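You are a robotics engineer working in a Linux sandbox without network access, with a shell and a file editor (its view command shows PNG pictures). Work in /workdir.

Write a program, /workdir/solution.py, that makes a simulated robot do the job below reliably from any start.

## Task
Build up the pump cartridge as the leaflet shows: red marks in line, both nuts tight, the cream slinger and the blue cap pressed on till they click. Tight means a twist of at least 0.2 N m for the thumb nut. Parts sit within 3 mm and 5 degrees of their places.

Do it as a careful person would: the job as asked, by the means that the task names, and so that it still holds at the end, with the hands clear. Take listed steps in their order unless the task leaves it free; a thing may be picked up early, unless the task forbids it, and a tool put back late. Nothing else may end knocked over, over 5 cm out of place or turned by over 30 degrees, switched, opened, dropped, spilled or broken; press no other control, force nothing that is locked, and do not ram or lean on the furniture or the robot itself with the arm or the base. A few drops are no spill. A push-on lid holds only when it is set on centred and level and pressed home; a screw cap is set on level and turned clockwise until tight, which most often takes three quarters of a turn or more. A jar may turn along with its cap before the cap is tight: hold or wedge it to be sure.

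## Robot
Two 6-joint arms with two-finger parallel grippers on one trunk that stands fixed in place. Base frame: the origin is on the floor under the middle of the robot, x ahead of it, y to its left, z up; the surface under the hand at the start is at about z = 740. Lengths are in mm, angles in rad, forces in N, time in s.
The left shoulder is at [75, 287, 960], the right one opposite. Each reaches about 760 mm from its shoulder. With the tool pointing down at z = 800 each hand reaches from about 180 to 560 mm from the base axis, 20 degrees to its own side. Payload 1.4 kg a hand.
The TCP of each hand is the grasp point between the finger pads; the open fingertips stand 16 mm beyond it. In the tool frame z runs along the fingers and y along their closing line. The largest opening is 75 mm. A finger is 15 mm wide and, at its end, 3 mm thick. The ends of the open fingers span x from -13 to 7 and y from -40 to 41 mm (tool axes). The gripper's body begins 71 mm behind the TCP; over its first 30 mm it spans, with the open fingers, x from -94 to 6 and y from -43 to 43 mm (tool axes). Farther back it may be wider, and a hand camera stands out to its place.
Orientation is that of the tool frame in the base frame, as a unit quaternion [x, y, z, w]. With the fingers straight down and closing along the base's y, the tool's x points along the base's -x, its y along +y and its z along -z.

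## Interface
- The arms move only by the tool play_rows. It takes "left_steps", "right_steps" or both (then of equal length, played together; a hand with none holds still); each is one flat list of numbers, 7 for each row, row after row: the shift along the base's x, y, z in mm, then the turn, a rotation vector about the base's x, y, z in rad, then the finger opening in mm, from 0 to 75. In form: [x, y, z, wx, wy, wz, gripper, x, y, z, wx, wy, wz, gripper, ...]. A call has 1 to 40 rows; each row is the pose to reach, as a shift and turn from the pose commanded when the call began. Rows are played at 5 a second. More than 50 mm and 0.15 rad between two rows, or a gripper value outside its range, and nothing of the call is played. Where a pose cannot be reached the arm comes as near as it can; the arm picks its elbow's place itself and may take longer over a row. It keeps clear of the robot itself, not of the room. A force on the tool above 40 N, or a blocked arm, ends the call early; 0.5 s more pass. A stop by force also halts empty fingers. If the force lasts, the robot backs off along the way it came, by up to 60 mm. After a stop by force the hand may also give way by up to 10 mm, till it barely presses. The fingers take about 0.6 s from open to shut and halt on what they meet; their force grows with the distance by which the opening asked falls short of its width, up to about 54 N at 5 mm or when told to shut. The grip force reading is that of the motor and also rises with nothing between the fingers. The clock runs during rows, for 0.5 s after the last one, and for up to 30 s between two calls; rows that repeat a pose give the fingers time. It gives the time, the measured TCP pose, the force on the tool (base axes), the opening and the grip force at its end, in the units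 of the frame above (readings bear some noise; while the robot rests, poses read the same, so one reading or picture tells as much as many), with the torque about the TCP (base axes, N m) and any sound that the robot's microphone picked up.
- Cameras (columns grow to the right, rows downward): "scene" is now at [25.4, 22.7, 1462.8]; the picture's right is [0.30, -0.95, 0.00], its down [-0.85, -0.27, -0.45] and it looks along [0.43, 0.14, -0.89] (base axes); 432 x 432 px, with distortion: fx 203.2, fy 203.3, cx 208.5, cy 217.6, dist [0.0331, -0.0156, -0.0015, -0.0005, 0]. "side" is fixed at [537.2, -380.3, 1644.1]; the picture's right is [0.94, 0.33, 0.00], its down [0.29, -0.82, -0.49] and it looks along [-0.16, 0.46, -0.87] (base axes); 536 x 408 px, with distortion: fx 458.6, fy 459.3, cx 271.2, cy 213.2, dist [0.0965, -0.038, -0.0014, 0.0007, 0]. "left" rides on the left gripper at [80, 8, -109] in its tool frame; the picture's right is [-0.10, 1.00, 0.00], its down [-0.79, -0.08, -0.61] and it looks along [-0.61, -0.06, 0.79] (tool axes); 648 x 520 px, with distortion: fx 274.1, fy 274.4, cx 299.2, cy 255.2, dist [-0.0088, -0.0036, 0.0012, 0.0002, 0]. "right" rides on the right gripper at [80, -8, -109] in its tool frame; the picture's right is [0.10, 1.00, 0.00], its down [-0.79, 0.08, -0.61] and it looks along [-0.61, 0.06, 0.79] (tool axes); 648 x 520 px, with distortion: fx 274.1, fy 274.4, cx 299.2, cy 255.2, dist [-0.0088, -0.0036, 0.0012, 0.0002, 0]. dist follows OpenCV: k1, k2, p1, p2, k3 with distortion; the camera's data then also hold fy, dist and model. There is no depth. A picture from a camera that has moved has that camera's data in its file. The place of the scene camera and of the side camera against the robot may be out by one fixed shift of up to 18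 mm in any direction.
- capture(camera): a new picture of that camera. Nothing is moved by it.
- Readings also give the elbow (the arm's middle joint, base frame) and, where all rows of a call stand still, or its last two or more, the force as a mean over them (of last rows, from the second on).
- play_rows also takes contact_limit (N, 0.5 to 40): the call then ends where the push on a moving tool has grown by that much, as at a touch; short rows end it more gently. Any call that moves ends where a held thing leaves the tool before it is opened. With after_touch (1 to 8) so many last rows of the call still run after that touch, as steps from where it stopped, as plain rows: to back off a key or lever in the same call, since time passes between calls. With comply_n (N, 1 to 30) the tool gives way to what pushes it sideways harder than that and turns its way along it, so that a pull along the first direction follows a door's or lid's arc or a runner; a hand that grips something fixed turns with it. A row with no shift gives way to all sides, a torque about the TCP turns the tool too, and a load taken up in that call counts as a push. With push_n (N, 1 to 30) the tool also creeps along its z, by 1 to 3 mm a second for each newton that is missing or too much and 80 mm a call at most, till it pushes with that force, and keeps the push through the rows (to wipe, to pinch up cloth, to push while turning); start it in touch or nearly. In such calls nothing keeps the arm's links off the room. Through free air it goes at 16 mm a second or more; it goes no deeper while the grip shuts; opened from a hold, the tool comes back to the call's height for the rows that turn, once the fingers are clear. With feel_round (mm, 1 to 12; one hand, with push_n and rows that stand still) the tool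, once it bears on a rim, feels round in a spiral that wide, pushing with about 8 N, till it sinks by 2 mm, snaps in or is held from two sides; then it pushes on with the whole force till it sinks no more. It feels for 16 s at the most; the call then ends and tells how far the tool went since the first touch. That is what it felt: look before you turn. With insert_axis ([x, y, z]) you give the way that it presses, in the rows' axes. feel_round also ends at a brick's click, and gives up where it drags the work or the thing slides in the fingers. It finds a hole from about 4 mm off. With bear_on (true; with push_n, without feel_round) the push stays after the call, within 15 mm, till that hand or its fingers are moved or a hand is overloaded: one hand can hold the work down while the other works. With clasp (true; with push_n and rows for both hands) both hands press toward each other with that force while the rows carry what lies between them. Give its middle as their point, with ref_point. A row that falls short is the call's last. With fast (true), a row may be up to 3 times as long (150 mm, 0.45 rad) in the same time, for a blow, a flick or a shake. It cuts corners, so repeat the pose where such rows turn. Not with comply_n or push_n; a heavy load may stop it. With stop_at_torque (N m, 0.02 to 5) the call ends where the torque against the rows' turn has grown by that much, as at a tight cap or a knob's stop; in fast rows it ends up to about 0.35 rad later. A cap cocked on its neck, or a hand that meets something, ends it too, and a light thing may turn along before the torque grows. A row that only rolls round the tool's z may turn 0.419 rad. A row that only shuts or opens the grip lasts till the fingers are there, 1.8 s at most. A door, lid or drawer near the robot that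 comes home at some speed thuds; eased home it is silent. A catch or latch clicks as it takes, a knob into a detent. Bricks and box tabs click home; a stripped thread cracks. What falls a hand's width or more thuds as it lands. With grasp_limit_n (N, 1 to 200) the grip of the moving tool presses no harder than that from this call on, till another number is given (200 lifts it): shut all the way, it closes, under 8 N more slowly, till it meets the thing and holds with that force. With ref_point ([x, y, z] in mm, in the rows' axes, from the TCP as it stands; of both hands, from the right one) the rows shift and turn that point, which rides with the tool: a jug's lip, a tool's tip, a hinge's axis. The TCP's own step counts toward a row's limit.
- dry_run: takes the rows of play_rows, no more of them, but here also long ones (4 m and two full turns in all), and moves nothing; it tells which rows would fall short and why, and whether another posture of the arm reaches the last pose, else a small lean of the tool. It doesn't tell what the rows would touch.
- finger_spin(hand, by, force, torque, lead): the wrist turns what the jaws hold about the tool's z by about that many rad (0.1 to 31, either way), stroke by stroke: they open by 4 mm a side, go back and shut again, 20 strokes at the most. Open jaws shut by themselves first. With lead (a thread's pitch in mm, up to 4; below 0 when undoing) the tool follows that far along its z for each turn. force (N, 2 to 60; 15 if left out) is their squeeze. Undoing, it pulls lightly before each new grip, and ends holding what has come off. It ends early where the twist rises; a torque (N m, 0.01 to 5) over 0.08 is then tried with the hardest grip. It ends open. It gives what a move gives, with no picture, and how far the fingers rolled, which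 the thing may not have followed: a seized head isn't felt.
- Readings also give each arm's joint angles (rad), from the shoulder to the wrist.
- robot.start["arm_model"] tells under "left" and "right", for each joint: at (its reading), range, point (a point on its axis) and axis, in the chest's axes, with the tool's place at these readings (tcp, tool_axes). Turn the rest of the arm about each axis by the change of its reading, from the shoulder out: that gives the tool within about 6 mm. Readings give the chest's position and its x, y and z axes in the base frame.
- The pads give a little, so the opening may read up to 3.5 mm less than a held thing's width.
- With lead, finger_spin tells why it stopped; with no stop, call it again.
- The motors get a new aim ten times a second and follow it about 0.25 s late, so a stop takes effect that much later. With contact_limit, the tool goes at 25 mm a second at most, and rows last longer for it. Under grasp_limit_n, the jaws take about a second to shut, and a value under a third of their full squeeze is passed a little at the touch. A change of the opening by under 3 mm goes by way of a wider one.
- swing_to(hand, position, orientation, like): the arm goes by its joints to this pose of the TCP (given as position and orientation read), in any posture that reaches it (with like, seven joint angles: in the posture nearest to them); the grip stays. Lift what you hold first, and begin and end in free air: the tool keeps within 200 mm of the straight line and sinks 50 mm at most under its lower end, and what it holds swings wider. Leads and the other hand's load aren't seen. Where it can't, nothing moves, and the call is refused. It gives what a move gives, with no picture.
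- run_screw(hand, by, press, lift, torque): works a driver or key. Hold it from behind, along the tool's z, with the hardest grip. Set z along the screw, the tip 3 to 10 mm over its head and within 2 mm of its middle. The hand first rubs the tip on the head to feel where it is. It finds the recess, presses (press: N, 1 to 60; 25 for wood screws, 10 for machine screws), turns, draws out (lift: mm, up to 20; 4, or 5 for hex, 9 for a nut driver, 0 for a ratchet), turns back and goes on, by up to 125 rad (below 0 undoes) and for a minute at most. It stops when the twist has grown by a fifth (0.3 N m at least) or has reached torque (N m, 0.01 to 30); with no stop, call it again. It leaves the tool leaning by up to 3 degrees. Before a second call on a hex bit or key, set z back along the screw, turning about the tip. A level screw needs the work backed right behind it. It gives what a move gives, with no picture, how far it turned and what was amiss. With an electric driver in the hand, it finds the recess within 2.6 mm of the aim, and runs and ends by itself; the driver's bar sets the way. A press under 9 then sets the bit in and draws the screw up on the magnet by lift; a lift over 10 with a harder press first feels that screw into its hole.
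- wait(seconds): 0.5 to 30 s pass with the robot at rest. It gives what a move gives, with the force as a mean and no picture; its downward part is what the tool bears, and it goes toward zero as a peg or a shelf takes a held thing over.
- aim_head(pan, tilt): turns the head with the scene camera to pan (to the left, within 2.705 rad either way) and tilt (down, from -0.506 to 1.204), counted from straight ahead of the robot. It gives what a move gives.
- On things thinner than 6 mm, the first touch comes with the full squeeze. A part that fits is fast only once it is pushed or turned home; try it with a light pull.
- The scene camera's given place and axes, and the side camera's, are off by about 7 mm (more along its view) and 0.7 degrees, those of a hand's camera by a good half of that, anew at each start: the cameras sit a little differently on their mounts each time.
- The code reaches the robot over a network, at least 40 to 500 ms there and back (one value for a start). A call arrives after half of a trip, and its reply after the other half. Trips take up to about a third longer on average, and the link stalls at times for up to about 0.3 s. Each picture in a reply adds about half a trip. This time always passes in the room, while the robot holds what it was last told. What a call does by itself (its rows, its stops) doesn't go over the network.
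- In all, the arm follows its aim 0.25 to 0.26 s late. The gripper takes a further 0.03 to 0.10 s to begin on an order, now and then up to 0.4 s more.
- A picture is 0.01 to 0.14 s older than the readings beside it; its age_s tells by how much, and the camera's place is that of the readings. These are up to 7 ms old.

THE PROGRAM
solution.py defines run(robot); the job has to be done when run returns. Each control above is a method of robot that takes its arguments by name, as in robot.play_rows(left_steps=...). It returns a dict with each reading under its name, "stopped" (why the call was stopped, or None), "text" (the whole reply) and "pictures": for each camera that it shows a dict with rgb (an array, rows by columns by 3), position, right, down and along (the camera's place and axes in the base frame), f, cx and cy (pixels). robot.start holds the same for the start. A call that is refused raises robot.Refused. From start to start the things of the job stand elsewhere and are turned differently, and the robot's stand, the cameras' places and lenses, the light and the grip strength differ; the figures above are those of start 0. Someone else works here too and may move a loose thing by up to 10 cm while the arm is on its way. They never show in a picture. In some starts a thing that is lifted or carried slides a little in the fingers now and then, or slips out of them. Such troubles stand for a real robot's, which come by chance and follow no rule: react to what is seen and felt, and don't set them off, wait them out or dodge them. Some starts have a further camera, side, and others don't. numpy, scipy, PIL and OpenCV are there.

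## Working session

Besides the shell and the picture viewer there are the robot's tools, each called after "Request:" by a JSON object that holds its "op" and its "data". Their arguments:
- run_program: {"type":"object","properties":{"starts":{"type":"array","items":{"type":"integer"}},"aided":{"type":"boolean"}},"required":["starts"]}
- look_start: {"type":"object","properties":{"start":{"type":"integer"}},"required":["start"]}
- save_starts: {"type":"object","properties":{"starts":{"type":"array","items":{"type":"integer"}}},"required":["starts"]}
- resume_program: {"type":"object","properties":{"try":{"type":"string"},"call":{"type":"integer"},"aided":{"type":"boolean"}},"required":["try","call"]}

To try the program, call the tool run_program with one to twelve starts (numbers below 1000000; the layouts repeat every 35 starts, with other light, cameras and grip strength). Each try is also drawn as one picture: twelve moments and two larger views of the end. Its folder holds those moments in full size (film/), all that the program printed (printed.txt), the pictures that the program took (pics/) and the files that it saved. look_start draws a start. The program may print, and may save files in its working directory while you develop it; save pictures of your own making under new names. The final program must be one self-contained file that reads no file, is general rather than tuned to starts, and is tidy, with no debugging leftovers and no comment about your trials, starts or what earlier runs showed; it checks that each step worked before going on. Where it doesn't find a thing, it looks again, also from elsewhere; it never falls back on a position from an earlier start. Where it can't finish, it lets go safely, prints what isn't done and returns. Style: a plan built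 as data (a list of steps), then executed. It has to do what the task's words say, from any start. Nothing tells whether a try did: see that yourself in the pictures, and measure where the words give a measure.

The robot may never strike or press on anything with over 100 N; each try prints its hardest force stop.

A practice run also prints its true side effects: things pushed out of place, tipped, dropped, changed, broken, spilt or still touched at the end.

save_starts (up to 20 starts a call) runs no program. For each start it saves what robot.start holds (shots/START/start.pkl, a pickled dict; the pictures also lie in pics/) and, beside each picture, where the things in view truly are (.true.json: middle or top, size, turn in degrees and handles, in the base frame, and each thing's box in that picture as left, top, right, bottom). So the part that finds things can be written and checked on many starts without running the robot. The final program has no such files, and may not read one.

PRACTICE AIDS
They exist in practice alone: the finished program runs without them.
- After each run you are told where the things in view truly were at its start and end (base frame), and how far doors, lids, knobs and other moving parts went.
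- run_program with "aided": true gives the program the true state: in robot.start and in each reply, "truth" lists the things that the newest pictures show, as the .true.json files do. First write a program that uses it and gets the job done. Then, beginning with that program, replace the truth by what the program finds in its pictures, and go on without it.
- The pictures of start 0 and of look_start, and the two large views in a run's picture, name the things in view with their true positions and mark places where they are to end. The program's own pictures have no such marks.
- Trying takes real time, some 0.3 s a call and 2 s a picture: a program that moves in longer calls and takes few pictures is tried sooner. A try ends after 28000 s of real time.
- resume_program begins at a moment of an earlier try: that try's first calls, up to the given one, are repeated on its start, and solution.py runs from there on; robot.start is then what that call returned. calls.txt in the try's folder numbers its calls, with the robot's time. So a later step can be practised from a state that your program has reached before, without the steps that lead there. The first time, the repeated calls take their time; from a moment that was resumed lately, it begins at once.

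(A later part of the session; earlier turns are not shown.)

```bash
cd /workdir; cat src/k_handle.py; cat src/z_run.py; cat src/0_head.txt
```

```text
# ---------------------------------------------------------------- taking, passing on and putting down

HARDEST_SLIDE = 32.0  # N
TOPPLE = 9


def held_grip(arm):
    """The grip that the arm has on what it holds."""
    return Grips(inv(arm.held.local)[None], *np.array([[arm.width], [arm.width], [0.0 if arm.firm else np.inf]]))


def sighted(world, picture, thing, if_hidden=False):
    """Learn from a picture where a thing is. Tells whether it is there."""
    if picture is None:
        return False
    least = 0.18 if thing.kind.colour is BROWN else 0.38 if thing.kind in PLATES else 0.28
    fit = world.sight(picture, picture.arm, thing, thing.shape, least)
    return fit.quality >= least or if_hidden and fit.seen < 20


def tell_way_round(world, thing):
    """Look at a part's sign till it is plain which way round the part lies."""
    (_, face, flip), eyes = SIGNS[thing.kind], []
    for elevation, arm in product((45, 30), by_nearness(world, thing.centre)):
        if abs(thing.proof) < 20:
            world.other(arm).make_room(thing.centre)
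            picture = arm.look_at(ring(thing.centre, 60), elevation, taken=eyes, along=thing.T[:3, :3] @ face)
            if sighted(world, picture, thing):
                eyes.append(picture.T[:3, 3])
                thing.proof += way_round(thing.kind, thing.T, [picture], world.bodies(thing))
    if thing.proof < 0:
        thing.reframe(flip)
        thing.proof *= -1


def may_have_slid(thing, shift, angle):
    """Allow for a held thing having slid along the pads and swung between them."""
    thing.loosen(scatter((shift, 0.15, shift), (0.7, angle, 0.7), inv(thing.local) @ pose(PAD)))


def sight_held(arm, picture):
    """Find the held thing in the fingers, where it may have slid a little, or more if the picture says so."""
    world, thing = arm.world, arm.held
    may_have_slid(thing, 1.2, 4)
    plain, doubt = world.sight(picture, picture.arm, thing, thing.shape, np.inf).quality, world.P.copy()
    may_have_slid(thing, 4, 12)
    if world.sight(picture, picture.arm, thing, thing.shape, np.inf).quality < plain + 0.12:
        world.P = doubt
    return sighted(world, picture, thing)


def reach_for(arm, thing, grip):
    """Bring the open fingers round a thing, looking at it twice on the way."""
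    world = arm.world

    def tool(back):
        return thing.T @ grip.G @ pose(-back * Z)

    world.other(arm).make_room(thing.centre)
    arm.settle(arm.way_to(arm.inverse(tool(thing.kind.standoff)), grip.opening), grip.opening)
    if not thing.in_hand:
        thing.loosen(scatter(2.5, 3, pose(thing.shape.centre)))
        if thing.kind not in (STAND, *NESTS) or abs(thing.T[2, 2]) < 0.5:
            world.rest(thing)
    for back in (18, 0):
        picture = arm.look()
        sight_fixtures(world, picture, thing.centre)
        if thing.in_hand:
            world.sight(picture, arm, thing.parent, Fingertips(thing.parent.opening))
        if not sighted(world, picture, thing, if_hidden=True) and back:
            if not thing.in_hand:
                world.lose(thing)
            raise Trouble(f"the {thing.kind.name} is not where it was")
        arm.settle(arm.straight(tool(back + 16), tool(back), pace=12))


def close_on(arm, thing, grip):
    """Shut the fingers, make sure that the thing is between them, and reckon where it now sits.

    At the full squeeze a light part may shoot away, if it lies on its side or the grip is a makeshift one.
    """
    def shortfall():
        return norm((thing.T @ grip.G - arm.T)[:3, 3])

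    if shortfall() > 2.5:
        arm.shake([arm.goal])
    before, square = inv(arm.T) @ thing.T, grip.width and (thing.in_hand or abs(thing.T[2, 2]) > 0.97)
    if shortfall() < 8:
        arm.shut(NO_GRASP_LIMIT if square or thing.kind.mass > 0.1 else 6 + 150 * thing.kind.mass)
    width = arm.opening
    if not max(grip.width - 4, 1.2) < width < (grip.width + 2.5 if grip.width else grip.opening - 1.5):
        arm.grip(grip.opening)
        if not thing.in_hand:
            arm.world.lose(thing)
        raise Trouble(f"the fingers, {width} mm apart, missed the {thing.kind.name}")
    off = untwist(pose(-PAD) @ before @ grip.G @ pose(PAD)) * (1, 0, 1, 0, 1, 0)
    arm.held, arm.width, arm.firm = thing, grip.width or width + 1, grip.width > 0
    doubt = scatter(0.15, 0.5) if arm.firm else scatter(3, 8)
    thing.reset(pose(PAD) @ twist(off) @ pose(-PAD) @ inv(grip.G), doubt, arm)
    if thing.kind.reversible and grip.G[2, 2] > 0:
        thing.reframe(thing.kind.end_for_end)
    may_have_slid(thing, 0.7, 2)


def pick(arm, thing, grip):
    reach_for(arm, thing, grip)
    tool = arm.T
    try:
        close_on(arm, thing, grip)
        arm.lift(30)
    except Trouble:
        arm.world.misses.append(tool)
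        raise
    if not arm.firm:
        sight_held(arm, arm.look())


def let_go(arm, opening, parent=None):
    """Take the strain out of the arm and open the fingers."""
    thing, arm.held = arm.held, None
    thing.attach(parent)
    arm.push = np.zeros(6)
    arm.play([arm.q] * 2)
    arm.grip(opening)


def pass_on(giver, plan):
    """Hand the held thing to the other arm."""
    world, thing = giver.world, giver.held
    taker = world.other(giver)
    giver.settle(giver.way_to(plan.q))
    sight_held(giver, giver.look())
    reach_for(taker, thing, plan.grip)
    close_on(taker, thing, plan.grip)
    giver.held = None
    giver.grip(giver.width + 8)
    giver.line(giver.forward(giver.goal) @ pose(-STANDOFF * Z), pace=12)
    taker.line(taker.forward(taker.goal) @ pose(-STANDOFF / 2 * Z))


def on_bench(world, points):
    cells = np.round((points[..., :2] - GRID[0, 0, :2]) / CELL).astype(int).clip(0, np.array(GRID.shape[:2]) - 1)
    return world.bench[cells[..., 0], cells[..., 1]].all(-1)


def reach_of(arm, points):
    return norm((points - arm.chain.points[0])[..., :2], axis=-1)


def resting_places(arm, taker, keep_free=()):
    """Poses of the tool that put the held thing on a free place in the taker's reach: upright, or else as it hangs."""
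    world, thing = arm.world, arm.held
    shape, grip, (tray,) = thing.shape, held_grip(arm), world.all(PLATE_TRAY)
    places = RANDOM.uniform((180, -450, TABLE), (600, 620, TABLE), (5000, 3))
    on_tray = np.all(np.abs(apply(inv(tray.T), places)[:, :2]) < tray.kind.size[:2] / 2 - shape.radius - 8, axis=1)
    on_tray &= norm(places - apply(tray.T, TRAY_SLOT), axis=1) > 25
    gap = np.min([other.hull.distance(apply(inv(T), places + (8 + 15 * on_tray[:, None]) * Z))
                  + 99 * on_tray * (other is tray.shape)
                  for other, T in [*world.obstacles(), *keep_free]], 0) - shape.radius
    places[:, 2] += 15 * on_tray
    stretch = sum(np.maximum(np.abs(reach_of(hand, places) - 340) - 80, 0) for hand in (arm, taker))
    worth = np.minimum(gap, 45) - stretch / 3
    worth[~on_bench(world, ring(places[:, None], 2 * shape.radius + 40)) | (gap < 3)] = -np.inf
    chosen = []
    while len(chosen) < 25 and np.isfinite(worth).any():
        chosen.append(pose(places[worth.argmax()]))
        worth[norm(places - chosen[-1][:3, 3], axis=1) < 40] = -np.inf
    for attitude in (pose(), pose(R=thing.T[:3, :3]), DOWN @ pose(R=thing.local[:3, :3]))[::2 if arm.firm else 1]:
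        lying = attitude @ pose(-shape.centre)
        tips = apply(grip.G[0], spread(TIP_CORNERS, min(arm.width + 5, WIDEST)))
        lying = raised(lying, -apply(lying, np.r_[shape.corners, tips])[:, 2].min())
        ways = Grips(turn(Z, angles(24)) @ lying @ grip.G, *np.repeat([grip.width, grip.width, [0]], 24, axis=1))
        for place in chosen:
            yield from place @ RANDOM.permutation(placing(arm, ways, thing, place, 0, 60).best(24).G)[:4]


def set_down(arm, tool):
    """Put the held thing down. If it is not upright it may roll over, so it has to be looked for."""
    thing = arm.held
    arm.settle(arm.way_to(arm.inverse(raised(tool, 60))))
    arm.settle(arm.straight(raised(tool, 6)))
    arm.line(raised(tool, -4), pace=3)
    let_go(arm, arm.width + 14)
    arm.back_off()
    if tilt_of(thing.T) > 0.15 or not arm.firm:
        arm.world.lose(thing)


def plan_slide(world):
    """The shift that brings the stand into easy reach of the arms, and the parts that lie in its way."""
    stand, shifts = world.stand, np.array(list(product(range(-260, 1, 10), range(-150, 151, 10), [0])))
    nearer, farther = np.sort([reach_of(arm, stand.T[:3, 3] + shifts) for arm in world.arms], axis=0)
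    cost = np.maximum(nearer - 425, 0) / 15 + np.maximum(farther - 480, 0) / 120 + norm(shifts, axis=1) / 250
    cost += np.maximum(330 - stand.T[0, 3] - shifts[:, 0], 0) / 15 + 1.2 * (norm(shifts, axis=1) > 37)
    touched = {}
    for thing in world.things[1:]:
        points, ways = apply(inv(stand.T) @ thing.T, thing.shape.cloud)[:, :2], (shifts @ stand.T[:3, :2])[:, None]
        gaps = np.array([(np.abs(points - share * ways) - STAND.size[:2] / 2).max(2).min(1)
                         for share in np.arange(9) / 8])
        touched[thing] = gaps.min(0) < np.minimum(gaps[0] - 0.5, 22)
        cost[touched[thing]] += np.inf if thing.kind in FIXTURES else 1.5
    return shifts[cost.argmin()], [thing for thing in touched if touched[thing][cost.argmin()]]


def cheapest(options):
    """Of some entries that begin with a set of grips: the best grip of all, with the rest of its entry."""
    options = [(grips.best()[0], *rest) for grips, *rest in options if len(grips.best())]
    if not options:
        raise Trouble("no hand can get at it")
    return min(options, key=lambda option: option[0].cost)


def slide_stand(arm, grip, goal):
    """Slide the stand to a pose, a little at a time and with as much force as that turns out to need."""
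    stand, force = arm.world.stand, 10.0

    def distance_to(T):
        return norm(apply(T - stand.T, stand.shape.solids[0].corners)[..., :2], axis=-1).mean(-1)

    reach_for(arm, stand, grip)
    close_on(arm, stand, grip)
    path = between(stand.T, goal, np.linspace(0, 1, int(distance_to(goal) / 5) + 2))
    way, reached = (goal - stand.T)[:3, 3] / (distance_to(goal) + 1), 0
    try:
        for _ in range(len(path) // 2 + 10):
            if reached < len(path) - 1:
                arm.push = np.r_[force * way, 0, 0, 0]
                arm.play([arm.inverse(path[:reached + 4][-1] @ inv(stand.local))] * 3)
                before, reached = reached, distance_to(path).argmin()
                force = np.clip(force + 3 - (reached - before), 0, HARDEST_SLIDE)
    finally:
        let_go(arm, grip.opening)
        stand.reset(flat(*stand.T[:2, 3], TABLE, yaw_of(stand.T)), scatter((8, 8, 0.1), (0.02, 0.02, 4)))
        arm.world.lose(stand)
    arm.line(arm.T @ pose(-STAND.standoff * Z), pace=12)


def draw_stand(world, shift):
    """Slide the bare stand by its block or, a short way at a time as it may swing round, by a stud."""
    stand = world.stand
    options = [(picking(arm, stand, stand.T), arm) for arm in world.arms]
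    for grips, arm in options:
        grips.cost += picking(arm, stand, shifted(stand.T, shift)).cost
    grip, arm = cheapest(options)
    slide_stand(arm, grip, shifted(stand.T, shift if grip.width > 10 else unit(shift) * min(norm(shift), 70)))


def misplacement(T, home):
    """How far a pose, or each of many, is from home, as a share of the 50 mm and 30 degrees allowed."""
    away = inv(home) @ T
    angle = np.arctan2(away[..., 1, 0], away[..., 0, 0])
    return norm([norm(away[..., :2, 3], axis=-1) / 50, angle / (30 * DEG)], 4, axis=0)


def ways_home(arm, home):
    """Slides that take the loaded stand nearer to its home: each a set of grips, the arm and the pose to slide to."""
    stand, bodies = arm.world.stand, arm.world.obstacles(arm.world.stand)
    start = picking(arm, stand, stand.T, grips_of(LOADED_STAND)).best(200)
    jacobians = arm.chain.jacobian(arm.inverse(stand.T @ start.G))
    for step in between(stand.T, home, RANDOM.uniform(0.1, 1, 60)) if len(start) else ():
        goal = step @ flat(*RANDOM.normal(0, 12, 2), 0, RANDOM.normal(0, 0.2))
        path, gain = between(stand.T, goal, np.linspace(0, 1, 7)), np.diff(misplacement([goal, stand.T], home))[0]
        points = apply(path, stand.shape.cloud)
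        gaps = np.min([shape.distance(apply(inv(T), points), 25).min(1) for shape, T in bodies], 0)
        if gain > 0.25 and gaps.min() > min(gaps[0], 12) - 1:
            grips = picking(arm, stand, goal, picking(arm, stand, path[3], start))
            grips.cost += 0.3 * norm(unit((goal - stand.T)[:3, 3]) @ jacobians[:, :3] / STIFFNESS, axis=1) - 4 * gain
            yield grips, arm, goal


def drawn(part, aside, shift):
    """The poses of a part on its way as it is drawn by a point aside from its middle, behind which it swings round."""
    shares, handle = np.linspace(0, 1, 7), part.centre + aside
    angle = np.arctan2(np.cross(shift, aside)[2], shift @ aside)
    rate = norm(aside) * norm(shift) / (aside @ aside + 30 ** 2)
    swing = 2 * np.arctan(np.tan(angle / 2) * np.exp(-rate * shares)) - angle
    return pose(handle + np.outer(shares, shift)) @ turn(Z, swing) @ pose(-handle) @ part.T


def drags(arm, part):
    """Ways to draw a part with the shut fingertips to where it is easier to grip: a plate by a hole, others by the top.

    Each is a set of poses for the fingers, at costs that compare with those of makeshift grips, and the shift.
    """
    world, is_plate, topples = arm.world, part.kind in PLATES, part.kind in (CAP, VALVE) and tilt_of(part.T) < 0.3
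    outward, depth = unit((part.centre - arm.chain.points[0]) * (1, 1, 0)), 9 if is_plate else 4
    for aside in np.outer((0, *STUDS), part.T[:3, 0]) if is_plate else [(TOPPLE if topples else 4) * outward]:
        start = placing(arm, fingertip_poses(part, aside), part, part.T, -depth, 30).best(150)
        for length, way in product((45, 90, 150) if len(start) else (), turn(Z, angles(24))[:, :3, 0]):
            poses = drawn(part, aside, length * way)
            points, end = apply(raised(poses, 1), part.shape.cloud), poses[-1]
            gaps = np.min([shape.distance(apply(inv(T), points), 25).min(1) for shape, T in world.obstacles(part)], 0)
            if gaps.min() < min(gaps[0], 4) - 0.5 or not on_bench(world, ring(end[:3, 3], 140)):
                continue
            grips, ease = start, picking(arm, part, end).cost.min()
            for share in (0.5, 1):
                grips = placing(arm, grips, part, shifted(part.T, share * length * way), -depth, 30)
            usual = 1 if topples or is_plate and tilt_of(end) < 0.08 and np.isfinite(ease) else 4.5
            ease = min(ease, reach_of(arm, end[:3, 3]) / 10 - 8 * is_plate * abs(outward @ end[:3, 0]))
            grips.cost = usual + (grips.cost / 3 + ease + length / 100 + norm(aside) / 20 - gaps[-1] / 10) / 100
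            grips.cost += miss_cost(world, part.T @ grips.G)
            yield grips, length * way


def drag(arm, part, grip, shift):
    reach_for(arm, part, replace(grip, G=inv(part.T) @ raised(part.T @ grip.G, 5)))
    T, force = raised(arm.forward(arm.goal), -10), 2 + 10 * part.kind.mass
    arm.world.misses.append(arm.T)
    part.reset(shifted(part.T, 0.6 * shift), scatter(3, 3))
    arm.world.lose(part)
    arm.push = np.r_[-force * Z, 0, 0, 0]
    arm.shake(arm.straight(T, pace=3))
    arm.push[:2] = 0.6 * force * unit(shift)[:2]
    arm.line(shifted(T, shift), pace=8)
    arm.back_off()


def run(robot):
    fitter, left_to_do = Fitter(robot), list(PLAN)
    try:
        fitter.persist(fitter.survey)
        with suppress(Trouble):
            fitter.persist(fitter.bring_stand_near)
        while left_to_do:
            fitter.persist(fitter.carry_out, left_to_do[0])
            left_to_do.pop(0)
        print("The cartridge is built up.")
    except (Trouble, robot.Refused) as trouble:
        print(f"Stopped: {trouble}. Not done: " + ", ".join(step.kind.name for step in left_to_do))
    with suppress(Trouble, robot.Refused):
        fitter.persist(fitter.leave)
"""Builds up the pump cartridge.

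The hands' cameras take stock of the bench, and models of the parts are fitted to their pictures. Each fit also teaches
a Kalman filter the errors of the arms. PLAN lists the parts in the leaflet's order; for each step the part is fetched
(passed from hand to hand or set down and taken again if need be), lined up over its seat, felt in, screwed tight or
pressed till it clicks, and checked. Lengths are in mm, angles in rad, poses are 4 x 4 matrices in the base frame.
"""
```

```bash
cd /workdir; sed -n 1,260p src/m_job.py
```

```text
# ---------------------------------------------------------------- the job

@dataclass(eq=False)
class Step:
    """One part to be fitted: its seat on another part, and the heights over the seat at which it meets a rim."""

    kind: Kind
    on: Kind
    seat: np.ndarray
    rims: tuple
    drop: float = 0.0  # the height from which it is left to slide home, or is pressed or screwed home
    aside: float = 0.0  # how far the first rim's middle lies off the seat's, along y
    finish: str = ""


PLAN = [
    *[Step(PIN, STAND, flat(x, y, 22), (12,), drop=3) for x, y in PIN_HOLES],
    Step(THICK_RING, STAND, flat(0, 0, 34), (74, 14)),
    Step(TALL_ROTOR, STAND, flat(0, 0, 23.5), (22, 10.5), aside=1.5),
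    *[Step(LONG_VANE, TALL_ROTOR, flat(x, 0, 10.5), (21.5,), drop=15) for x in (16, -16)],
    Step(MIDDLE_PLATE, STAND, flat(0, 0, 56), (52,)),
    Step(THIN_RING, STAND, flat(0, 0, 66), (42,)),
    Step(SHORT_ROTOR, TALL_ROTOR, flat(0, 0, 42.5), (16, 9.5), aside=1.5),
    *[Step(SHORT_VANE, SHORT_ROTOR, flat(x, 0, 0), (15.5,), drop=10) for x in (16, -16)],
    Step(COVER, STAND, flat(0, 0, 82), (26,)),
    *[Step(WASHER, STAND, flat(x, 0, 94), (14,), drop=6) for x in STUDS],
    *[Step(NUT, STAND, flat(x, 0, 98), (10,), drop=3, finish="screw") for x in STUDS],
    Step(BUSH, COVER, flat(0, 0, 3), (25, 9)),
    Step(SLINGER, BUSH, flat(0, 0, 18), (7,), finish="click"),
    Step(CAP, COVER, flat(0, -PORT, 3), (9,), finish="click"),
    Step(VALVE, COVER, flat(0, PORT, 3), (9,), drop=2),
]
AROUND = np.array(list(product(np.arange(-3.6, 3.7, 0.3), np.arange(-3.6, 3.7, 0.3), [0])))
ATTEMPTS = 10
EASY_REACH = 460
TIGHT = 0.28  # N m: the twist asked for, and some more for the joints' friction


class Fitter:
    """Works through the plan."""

    def __init__(self, robot):
        self.world, self.wishes, self.placed, self.home = World(robot), {}, {}, None
        for arm in self.world.arms:
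            arm.read(robot.start)
            arm.stay()

    # ------------------------------------------------ getting ready

    def survey(self, _):
        pictures = sweep(self.world)
        if self.world.bench is None:
            find_fixtures(self.world, pictures)
        find_parts(self.world, pictures)
        self.home = Frame(self.world, pose(), scatter(0, 0), self.world.stand)
        self.home.attach(None)

    def bring_stand_near(self, _):
        """Slide the stand into reach where it is too far off, first putting aside the parts that are in its way."""
        world = self.world
        for _ in range(12):
            self.seek_lost()
            if not world.holder and min(reach_of(arm, world.stand.centre) for arm in world.arms) < EASY_REACH:
                return
            shift, parts = plan_slide(world)
            if parts and not world.holder:
                grip, arm, part = cheapest((picking(arm, part, part.T), arm, part)
                                           for arm in world.arms for part in parts)
                pick(arm, part, grip)
            if world.holder:
                way = [(STAND_SWEEP, shifted(world.stand.T, share * shift)) for share in np.linspace(0, 1, 5)]
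                self.put_aside(world.holder, way)
            elif norm(shift) > 15:
                draw_stand(world, shift)
            else:
                return

    def put_stand_back(self, _):
        """Slide the stand back to where it stood, if it has been drawn far from there."""
        for _ in range(5):
            self.seek_lost()
            if misplacement(self.world.stand.T, self.home.T) < 0.85:
                return
            grip, arm, goal = cheapest(way for arm in self.world.arms for way in ways_home(arm, self.home.T))
            slide_stand(arm, grip, goal)
        raise Trouble("the stand does not come to its place")

    # ------------------------------------------------ fetching a part

    def seat(self, step):
        return self.world.all(step.on)[0].T @ step.seat

    def placing(self, arm, grips, part, step, least=0.0):
        seat = self.seat(step)
        return placing(arm, grips, part, seat, step.drop, CLEAR_HEIGHT - seat[2, 3], least=least)

    def wanted(self, arm, part, step):
        """All grips of a part, at what it costs this arm to fit the part from them."""
        if arm not in self.wishes:
            grips = self.wishes[arm] = self.placing(arm, grips_of(part.kind), part, step)
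            grips.cost = on_any_side(grips.cost, part.kind)
        return self.wishes[arm]

    def handover(self, arm, grip, part, step, tries):
        """How the other hand can take a part out of this grip to fit it. A short vane has no room for two hands."""
        if part.kind is SHORT_VANE:
            return Meeting(np.inf)
        return meeting(arm, grip, self.wanted(self.world.other(arm), part, step), tries)

    def choose_grip(self, part, T, step):
        """The cost, the arm and the grip to take a part from T with: to fit it, to pass it on or to stand it up."""
        picks = {arm: picking(arm, part, T) for arm in self.world.arms}
        options = [(np.inf, None, None)]
        for arm, grips in picks.items():
            if len(grips.best()):
                total = grips.cost + self.wanted(arm, part, step).cost
                if tilt_of(T) > 1:
                    total = np.minimum(total, grips.cost + standing_cost(part.kind) + 4)
                options.append((total.min(), arm, grips[total.argmin()]))
        for (some, gain), (arm, grips) in product([(np.s_[:24:3], 2.5), (np.s_[1::3], 10)], picks.items()):
            ways = len(grips) // len(part.kind.symmetries)
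            for grip in grips[grips.cost.reshape(-1, ways).argmin(0) * ways + np.arange(ways)].best(90)[some]:
                if min(option[0] for option in options) > grip.cost + gain:
                    cost = self.handover(arm, grip, part, step, 2500).cost
                    options.append((grip.cost + 2 + min(cost, 12), arm, grip))
        return min(options, key=lambda option: option[0])

    def take(self, step):
        """Pick up the part for a step that is the easiest to fit, or draw it to where it can be picked up."""
        world = self.world
        self.seek_lost()
        if all(part.fitted for part in world.all(step.kind)):
            find_parts(world, sweep(world))
        parts = [part for part in world.all(step.kind) if not part.fitted]
        if not parts:
            raise Trouble(f"no {step.kind.name} is to be seen")
        if step.kind in SIGNS:
            tell_way_round(world, parts[0])
        _, arm, grip, part = min(((*self.choose_grip(part, part.T, step), part) for part in parts),
                                 key=lambda option: option[0])
        shift = None
        if arm is None:
            arm = by_nearness(world, part.centre)[0]
            try:
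                grip, shift = cheapest([(improvised(arm, part), None), *drags(arm, part)])
            except Trouble:
                world.lose(part)
                raise
        if shift is None:
            pick(arm, part, grip)
        else:
            drag(arm, part, grip, shift)

    def put_aside(self, arm, keep_free=(), step=None):
        """Set the held part down, for a step so that it is easy to take up and fit from there."""
        part = arm.held
        taker = min(self.world.arms, key=lambda hand: self.wanted(hand, part, step).cost.min()) if step else arm
        tools = list(islice(resting_places(arm, taker, keep_free), 16 if step else 1))
        if not tools:
            raise Trouble(f"there is no place to put the {part.kind.name} down")
        if step:
            tools = sorted(tools[::4 if part.kind.alike == ROUND and tilt_of(tools[0] @ part.local) < 0.1 else 1],
                           key=lambda tool: round(2 * min(self.choose_grip(part, tool @ part.local, step)[0], 99)))
        set_down(arm, tools[0])

    def fetch(self, step):
        """Get a part for the step into a hand that can fit it. Gives that arm and its grip."""
        world, passed = self.world, False
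        for _ in range(12):
            if not world.holder:
                self.take(step)
                continue
            arm, part = world.holder, world.holder.held
            ways = self.placing(arm, held_grip(arm).turned(part.kind), part, step, -1).best()
            cost, plan = ways.cost.min(initial=np.inf), Meeting(np.inf)
            if cost > 2.5 and not passed and arm.firm:
                plan = self.handover(arm, held_grip(arm)[0], part, step, 10000)
            passed = plan.cost + 2 < cost
            if passed:
                pass_on(arm, plan)
            elif len(ways):
                if arm.gentle:
                    arm.shut()
                return arm, ways[0]
            else:
                self.put_aside(arm, step=step)
        raise Trouble(f"no grip was found from which the {step.kind.name} can be fitted")

    # ------------------------------------------------ fitting it

    def stack(self, step):
        """What to look at to learn where a step's seat is."""
        top = [part for part in self.placed.values() if part.kind in PLATES][-1:]
        return list(dict.fromkeys([self.world.stand, *top, *self.world.all(step.on)]))

    def line_up(self, arm, step, grip):
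        """Hold the part just over its first rim and look from two sides. Gives the tool's pose for each height."""
        world, part, other = self.world, arm.held, self.world.other(arm)
        part.reframe(inv(grip.G @ part.local))

        def tool(height):
            return raised(self.seat(step), height) @ inv(part.local)

        other.make_room(world.stand.centre)
        arm.travel(arm.inverse(tool(CLEAR_HEIGHT - self.seat(step)[2, 3])))
        world.stand.loosen(scatter((1, 1, 0), (0, 0, 1)))
        picture = arm.look()
        if not any([sighted(world, picture, thing) for thing in self.stack(step)[:2]]):
            world.lose(world.stand)
            raise Trouble("the stand is not where it was")
        sight_held(arm, picture)
        arm.settle(arm.straight(tool(step.rims[0] + 7)))
        points = np.r_[ring(part.T[:3, 3], min(part.kind.size[0], 80)), ring(part.centre, 4)]
        side = other.look_at(points, 30, taken=[arm.camera.T[:3, 3]], shun=[arm.inverse(tool(step.drop))])
        may_have_slid(part, 0.5, 1.5)
        for picture in (side, arm.look()):
            for thing in (*self.stack(step), part):
                sighted(world, picture, thing)
        return tool

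    def offset(self, part, step):
        """Where a part is, counted from its seat."""
        return part.T[:3, 3] - self.seat(step)[:3, 3]

    def tap(self, arm, step, tool, rim, aim, miss):
        """Set the part on a rim and push it on lightly. Gives where it landed and where it got to.

        The landing is made by the shoulder alone: the other joints stick, so it is known where the part comes down.
        """
        q = arm.inverse(shifted(tool(rim), aim - miss))
        dip = SHOULDER / -arm.chain.jacobian(q)[2, 1]
        arm.play([*arm.straight(shifted(tool(rim + 4), aim), pace=8), *(q - 3.5 * dip + SHAKE),
                  *(q + SHOULDER * FRICTION + np.outer((0, 1.5, 2.5), dip))])
        landed = self.offset(arm.held, step)
        if landed[2] > rim + 3 and arm.force[2] > 10:
            arm.bias = np.zeros(6)
            raise Trouble(f"something is in the way of the {step.kind.name}")
        deeper = shifted(tool(max(rim - 6, step.drop)), landed * (1, 1, 0) - miss) @ arm.held.local
        wiggle = (0, 0.04, 0.04, -0.04, -0.04, 0) if miss.any() and step.kind.alike < ROUND else (0,)
        arm.push = np.r_[-1.5 * miss.any() * Z, 0, 0, 0]
        arm.shake(arm.inverse(deeper @ turn(Z, wiggle) @ inv(arm.held.local)))
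        arm.push = np.zeros(6)
        return landed, self.offset(arm.held, step)

    def start_thread(self, arm):
        """Turn the held nut a little while bearing on it, till it stays on its stud against a light pull."""
        def arc(angle):
            tools = arm.held.T @ turn(Z, np.linspace(0, angle, 5)) @ inv(arm.held.local)
            low, high = (arm.inverse(raised(tools, height)) for height in (-2, 9))
            return low[np.minimum.accumulate(np.minimum(arm.room(low), arm.room(high))) > 0]

        forth, back = arc(-0.5), arc(0.5)
        for _ in range(3):
            arm.push = np.r_[-3 * Z, 0, 0, 0]
            arm.shake([arm.q, *back, *back[::-1], *forth])
            T, arm.push = arm.T, np.zeros(6)
            arm.shake(arm.straight(raised(T, 9), pace=5))
            caught = arm.T[2, 3] - T[2, 3] < 4.5
```

View /workdir/runs/038_start354/film.png

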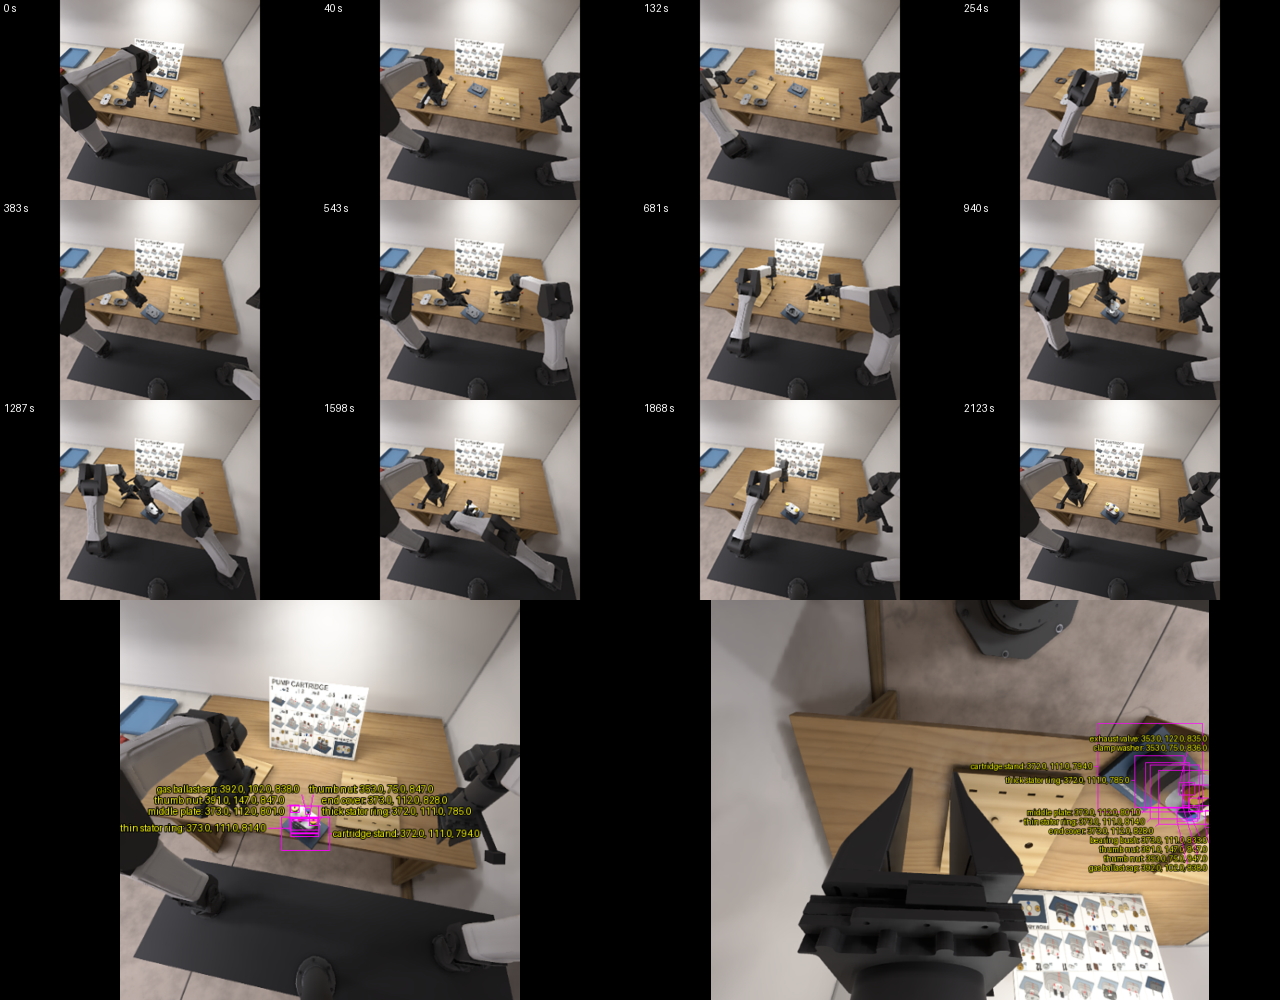

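```bash
cd /workdir; sed -n 260,520p src/m_job.py
```

```text
            caught = arm.T[2, 3] - T[2, 3] < 4.5
            arm.shake([arm.inverse(T)])
            if caught:
                return
        raise Trouble("the thumb nut's thread does not catch")

    def feel_in(self, arm, step, tool, rim, middle):
        """Tap the part on a rim, each time where the way in is likeliest, till it goes in. Gives where it did."""
        odds, miss = (1 + (AROUND ** 2).sum(1) / 2) ** -2.5, np.zeros(3)
        caught = np.exp(-cdist(AROUND, AROUND, "sqeuclidean"))
        for _ in range(10):
            aim = middle + AROUND[(caught @ odds).argmax()]
            landed, there = self.tap(arm, step, tool, rim, aim, miss)
            if there[2] < rim - (1.6 if step.finish == "screw" else 2.7):
                return there * (1, 1, 0)
            miss += 0.5 * (landed - aim) * (1, 1, 0)
            for tried, share in ((landed, 0.85), (there, 0.5)):
                odds = odds * (1 - share * np.exp(-((middle + AROUND - tried)[:, :2] ** 2).sum(1) / 0.7))
        raise Trouble(f"the {step.kind.name} does not go in")

    def lower(self, arm, step, tool):
        middle = step.aside * self.world.stand.T[:3, 1]
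        for rim in step.rims:
            middle = (self.feel_in(arm, step, tool, rim, middle) - middle) / 2
        if step.finish:
            return
        for further in (0, 3, 6):
            if self.offset(arm.held, step)[2] > step.drop + 1 + further / 4:
                arm.shake(arm.straight(shifted(tool((step.drop or -2) - further), middle), pace=6))
        if self.offset(arm.held, step)[2] > step.drop + 3:
            raise Trouble(f"the {step.kind.name} does not go home")

    def bear_down(self, arm, forces):
        """Push straight down, harder and harder till there is a click, then ease off."""
        T, clicks = arm.T, self.world.clicks
        for force in forces:
            if self.world.clicks <= clicks:
                arm.push = np.r_[-force * Z, 0, 0, 0]
                arm.shake([arm.inverse(raised(T, arm.T[2, 3] - T[2, 3]))])
        arm.push = np.outer(np.linspace(0.9, 0.1, 10), arm.push)
        arm.play([arm.goal] * 10)
        arm.push = np.zeros(6)

    def rise(self, arm):
        """Draw the empty hand straight up off the stack."""
        T = arm.T
        arm.goal, arm.push = arm.q, np.zeros(6)
        ends = raised(T, np.linspace(max(CLEAR_HEIGHT + 15 - T[2, 3], 30), 10, 6))
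        arm.line(ends[np.argmax(arm.room(arm.inverse(ends)) > 0)], pace=10)

    def release(self, arm, step):
        """Let go of the part, opening as wide as there is room."""
        world, part = self.world, arm.held
        height = self.offset(part, step)[2] if step.finish == "screw" else 0
        openings = np.minimum(arm.width + np.array([5, 9, 14]), WIDEST)
        way_up = raised(arm.T, np.array([0, 10, 25]))
        gaps = [hand_gap(way_up, wide, wide, world.obstacles(), 2.5).min() for wide in openings]
        let_go(arm, openings[np.argmax(gaps + openings / 20)], world.stand)
        doubt = scatter((0.6, 0.6, 0.3), (0.3, 0.3, 1.5))
        part.reset(inv(world.stand.T) @ raised(self.seat(step), height), doubt, world.stand)
        part.fitted, self.placed[step] = True, part
        self.rise(arm)

    def place(self, step):
        arm, grip = self.fetch(step)
        tool, clicks = self.line_up(arm, step, grip), self.world.clicks
        try:
            self.lower(arm, step, tool)
            if step.finish == "screw":
                self.start_thread(arm)
            if step.finish == "click" and self.world.clicks == clicks:
                self.bear_down(arm, (6, 11, 16, 22) if arm.T[2, 2] < -0.7 else (6,))
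        except Trouble:
            if self.world.clicks <= clicks:
                raise
        self.release(arm, step)

    # ------------------------------------------------ finishing and checking

    def press(self, part, height, forces):
        """Push a part that stands so high over its seat home with the shut fingertips."""
        world = self.world
        grip, arm = cheapest((placing(arm, fingertip_poses(part), part, part.T, 4, height + 35), arm)
                             for arm in world.arms)
        world.other(arm).make_room(part.centre)
        arm.settle(arm.way_to(arm.inverse(raised(part.T @ grip.G, height + 35))), 0)
        sighted(world, arm.look(), world.stand)
        arm.settle(arm.straight(raised(part.T @ grip.G, height + 6)))
        arm.shake(arm.straight(raised(part.T @ grip.G, -1), pace=4))
        self.bear_down(arm, forces)
        self.rise(arm)

    def is_tight(self, arm, arc):
        """Turn the nut on in small steps, as hard as the fingers can. Tells whether it bore the twist asked for."""
        felt = 0.0
        for q in arc[norm(arc - arm.q, axis=1).argmin() + 1:][:9]:
            arm.play([q, q], 0)
            felt = max(felt, arm.torque[2])
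            if felt > 1.5 * TIGHT:
                break
        return felt > TIGHT

    def give_stroke(self, arm, rows, quick):
        """Shut the fingers on a nut and turn it through the rows. Tells whether it went stiffly."""
        try:
            arm.play([rows[0], rows[0], *rows], 0, **({"fast": True} if quick else {"stop_at_torque": 0.2}))
        except Stopped as stop:
            if "torque" in str(stop) or "held thing" in str(stop):
                return True
            raise
        return arm.torque[2] > 0.2

    def tighten(self, nut, seat):
        """Run a nut down stroke by stroke, quickly at first, till it is tight."""
        world, opening, caught = self.world, 38, nut.T[2, 3] - seat[2, 3]
        (_, grip, angle), arm = max(((stroke(arm, nut), arm) for arm in world.arms), key=lambda option: option[0][0])
        if grip is None:
            raise Trouble("no hand can turn the nut")

        def arc(step):
            return arm.inverse(nut.T @ turn(Z, -np.linspace(0, angle, int(angle / step) + 2)) @ grip.G)

        world.other(arm).withdraw()
        arm.settle(arm.way_to(arm.inverse(raised(nut.T @ grip.G, 30)), opening), opening)
        picture = arm.look()
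        nut.loosen(scatter((0, 0, 1), 0))
        for thing in (world.stand, *world.all(COVER), nut):
            sighted(world, picture, thing)
        arm.settle(arm.straight(nut.T @ grip.G, pace=12))
        quick, tight = True, False
        try:
            for count in range(int((caught + 5) * 2 * np.pi / angle)):
                quick &= count * angle < 30 and nut.T[2, 3] > seat[2, 3] + 1.5
                stiff = self.give_stroke(arm, arc(0.3 if quick else 0.13), quick)
                between_fingers = 20 < arm.opening < 28
                quick, tight = quick and not stiff, stiff and between_fingers and self.is_tight(arm, arc(0.07))
                nut.local = raised(nut.local, -np.clip(nut.T[2, 3] - seat[2, 3], 0, angle / 2 / np.pi))
                if tight or not between_fingers:
                    break
                back = arc(0.3)[norm(arc(0.3) - arm.goal, axis=1).argmin()::-1]
                arm.play([arm.goal, arm.goal, *back], opening, fast=True)
                if stiff or count % 4 == 1:
                    arm.settle(back[-1:])
        finally:
            arm.grip(opening)
        self.rise(arm)
        if not tight:
            raise Trouble("the thumb nut does not come tight")
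        nut.local = inv(world.stand.T) @ seat

    def inspect(self, step, pictures):
        """How clearly the pictures show the step's part at its seat, and how high over it."""
        part, seat = self.placed[step], self.seat(step)
        guesses = [(part.kind, T) for T in raised(seat, np.arange(0, step.drop + 7, 3))]
        prior = scatter(1, min(60 / part.shape.radius, 5), pose(part.shape.centre))
        finding = recognise(guesses, prior, pictures, self.world.bodies(part), False)
        return finding.merit, finding.T[2, 3] - seat[2, 3] if finding.kind else 0

    def has_strayed(self, part):
        """Whether a part that isn't to be seen at its seat is found somewhere else."""
        world = self.world
        world.lose(part)
        known = list(world.things)
        self.seek_lost()
        if any(norm(thing.centre - part.centre) > 7 for thing in world.all(part.kind) if thing not in known):
            return True
        world.things = [*known, part]
        return False

    def check(self, step):
        """Look whether the part sits home, and push it there if it has stuck on the way."""
        world, part, pictures = self.world, self.placed[step], []
        for arm in world.arms:
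            if norm(arm.T[:3, 3] - part.centre) < 350:
                pictures.append(arm.look())
                for thing in self.stack(step):
                    sighted(world, pictures[-1], thing)
        merit, height = self.inspect(step, pictures)
        if merit < 0.35:
            merit, height = self.inspect(step, close_looks(world, part.centre, part.kind.size[0], (50, 50)))
        if merit < 0.33 and not step.finish and self.has_strayed(part):
            del self.placed[step]
            raise Trouble(f"the {part.kind.name} has not stayed in its place")
        if merit > 0.35 and height > (6 if part.kind is WASHER else 4) and step.drop and not step.finish:
            self.press(part, height, (2, 4))

    def make_fast(self):
        """Press on the parts that click in, till a click has been heard for each."""
        parts = [part for step, part in self.placed.items() if step.finish == "click"]
        for part in reversed(parts):
            if self.world.clicks < len(parts):
                self.press(part, 3, (8, 16, 24))
        if self.world.clicks < len(parts):
            raise Trouble(f"the {parts[-1].kind.name} does not click")

    def carry_out(self, step, attempt):
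        """Do a step, or what is left of it. Every other attempt begins with a new grip."""
        world, self.wishes = self.world, {}
        if world.holder and attempt % 2 == 0:
            part = world.holder.held
            self.put_aside(world.holder, step=step if part.kind is step.kind else None)
            if part in world.things:
                world.lose(part)
        if step not in self.placed:
            self.place(step)
        part = self.placed[step]
        if step.finish == "screw":
            self.tighten(part, self.seat(step))
        self.make_fast()
        self.check(step)

    # ------------------------------------------------ troubles

    def seek_lost(self):
        world = self.world
        while world.lost:
            kind, point = world.lost.pop()
            if kind is STAND:
                seek_stand(world)
            else:
                seek(world, kind, point)

    def recover(self):
        """Get the hands clear, feel whether a held part is still there, and look for whatever is lost."""
        world = self.world
        for arm in world.arms:
            if arm.held:
                arm.goal, arm.push = arm.q, np.zeros(6)
                arm.grip(0)
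                if arm.opening < 1.2:
                    world.lose(arm.held)
                    arm.held = None
        for arm in sorted(world.arms, key=lambda arm: arm.held is not None):
            arm.back_off()
        for arm in (*world.arms, world.left):
            if not arm.held:
                with suppress(Trouble):
                    arm.withdraw()
        self.seek_lost()

    def persist(self, action, *arguments):
        """Try an action again and again, putting things right in between."""
        for attempt in range(ATTEMPTS):
            try:
                if attempt:
                    self.recover()
                return action(*arguments, attempt)
            except Trouble as trouble:
                if attempt == ATTEMPTS - 1:
                    raise
                print(f"trying again: {trouble}")

    def leave(self, _):
        """Put down what is still held and take both hands away."""
        if self.world.holder:
            self.put_aside(self.world.holder)
        for arm in self.world.arms:
            arm.back_off()
            arm.withdraw()
```

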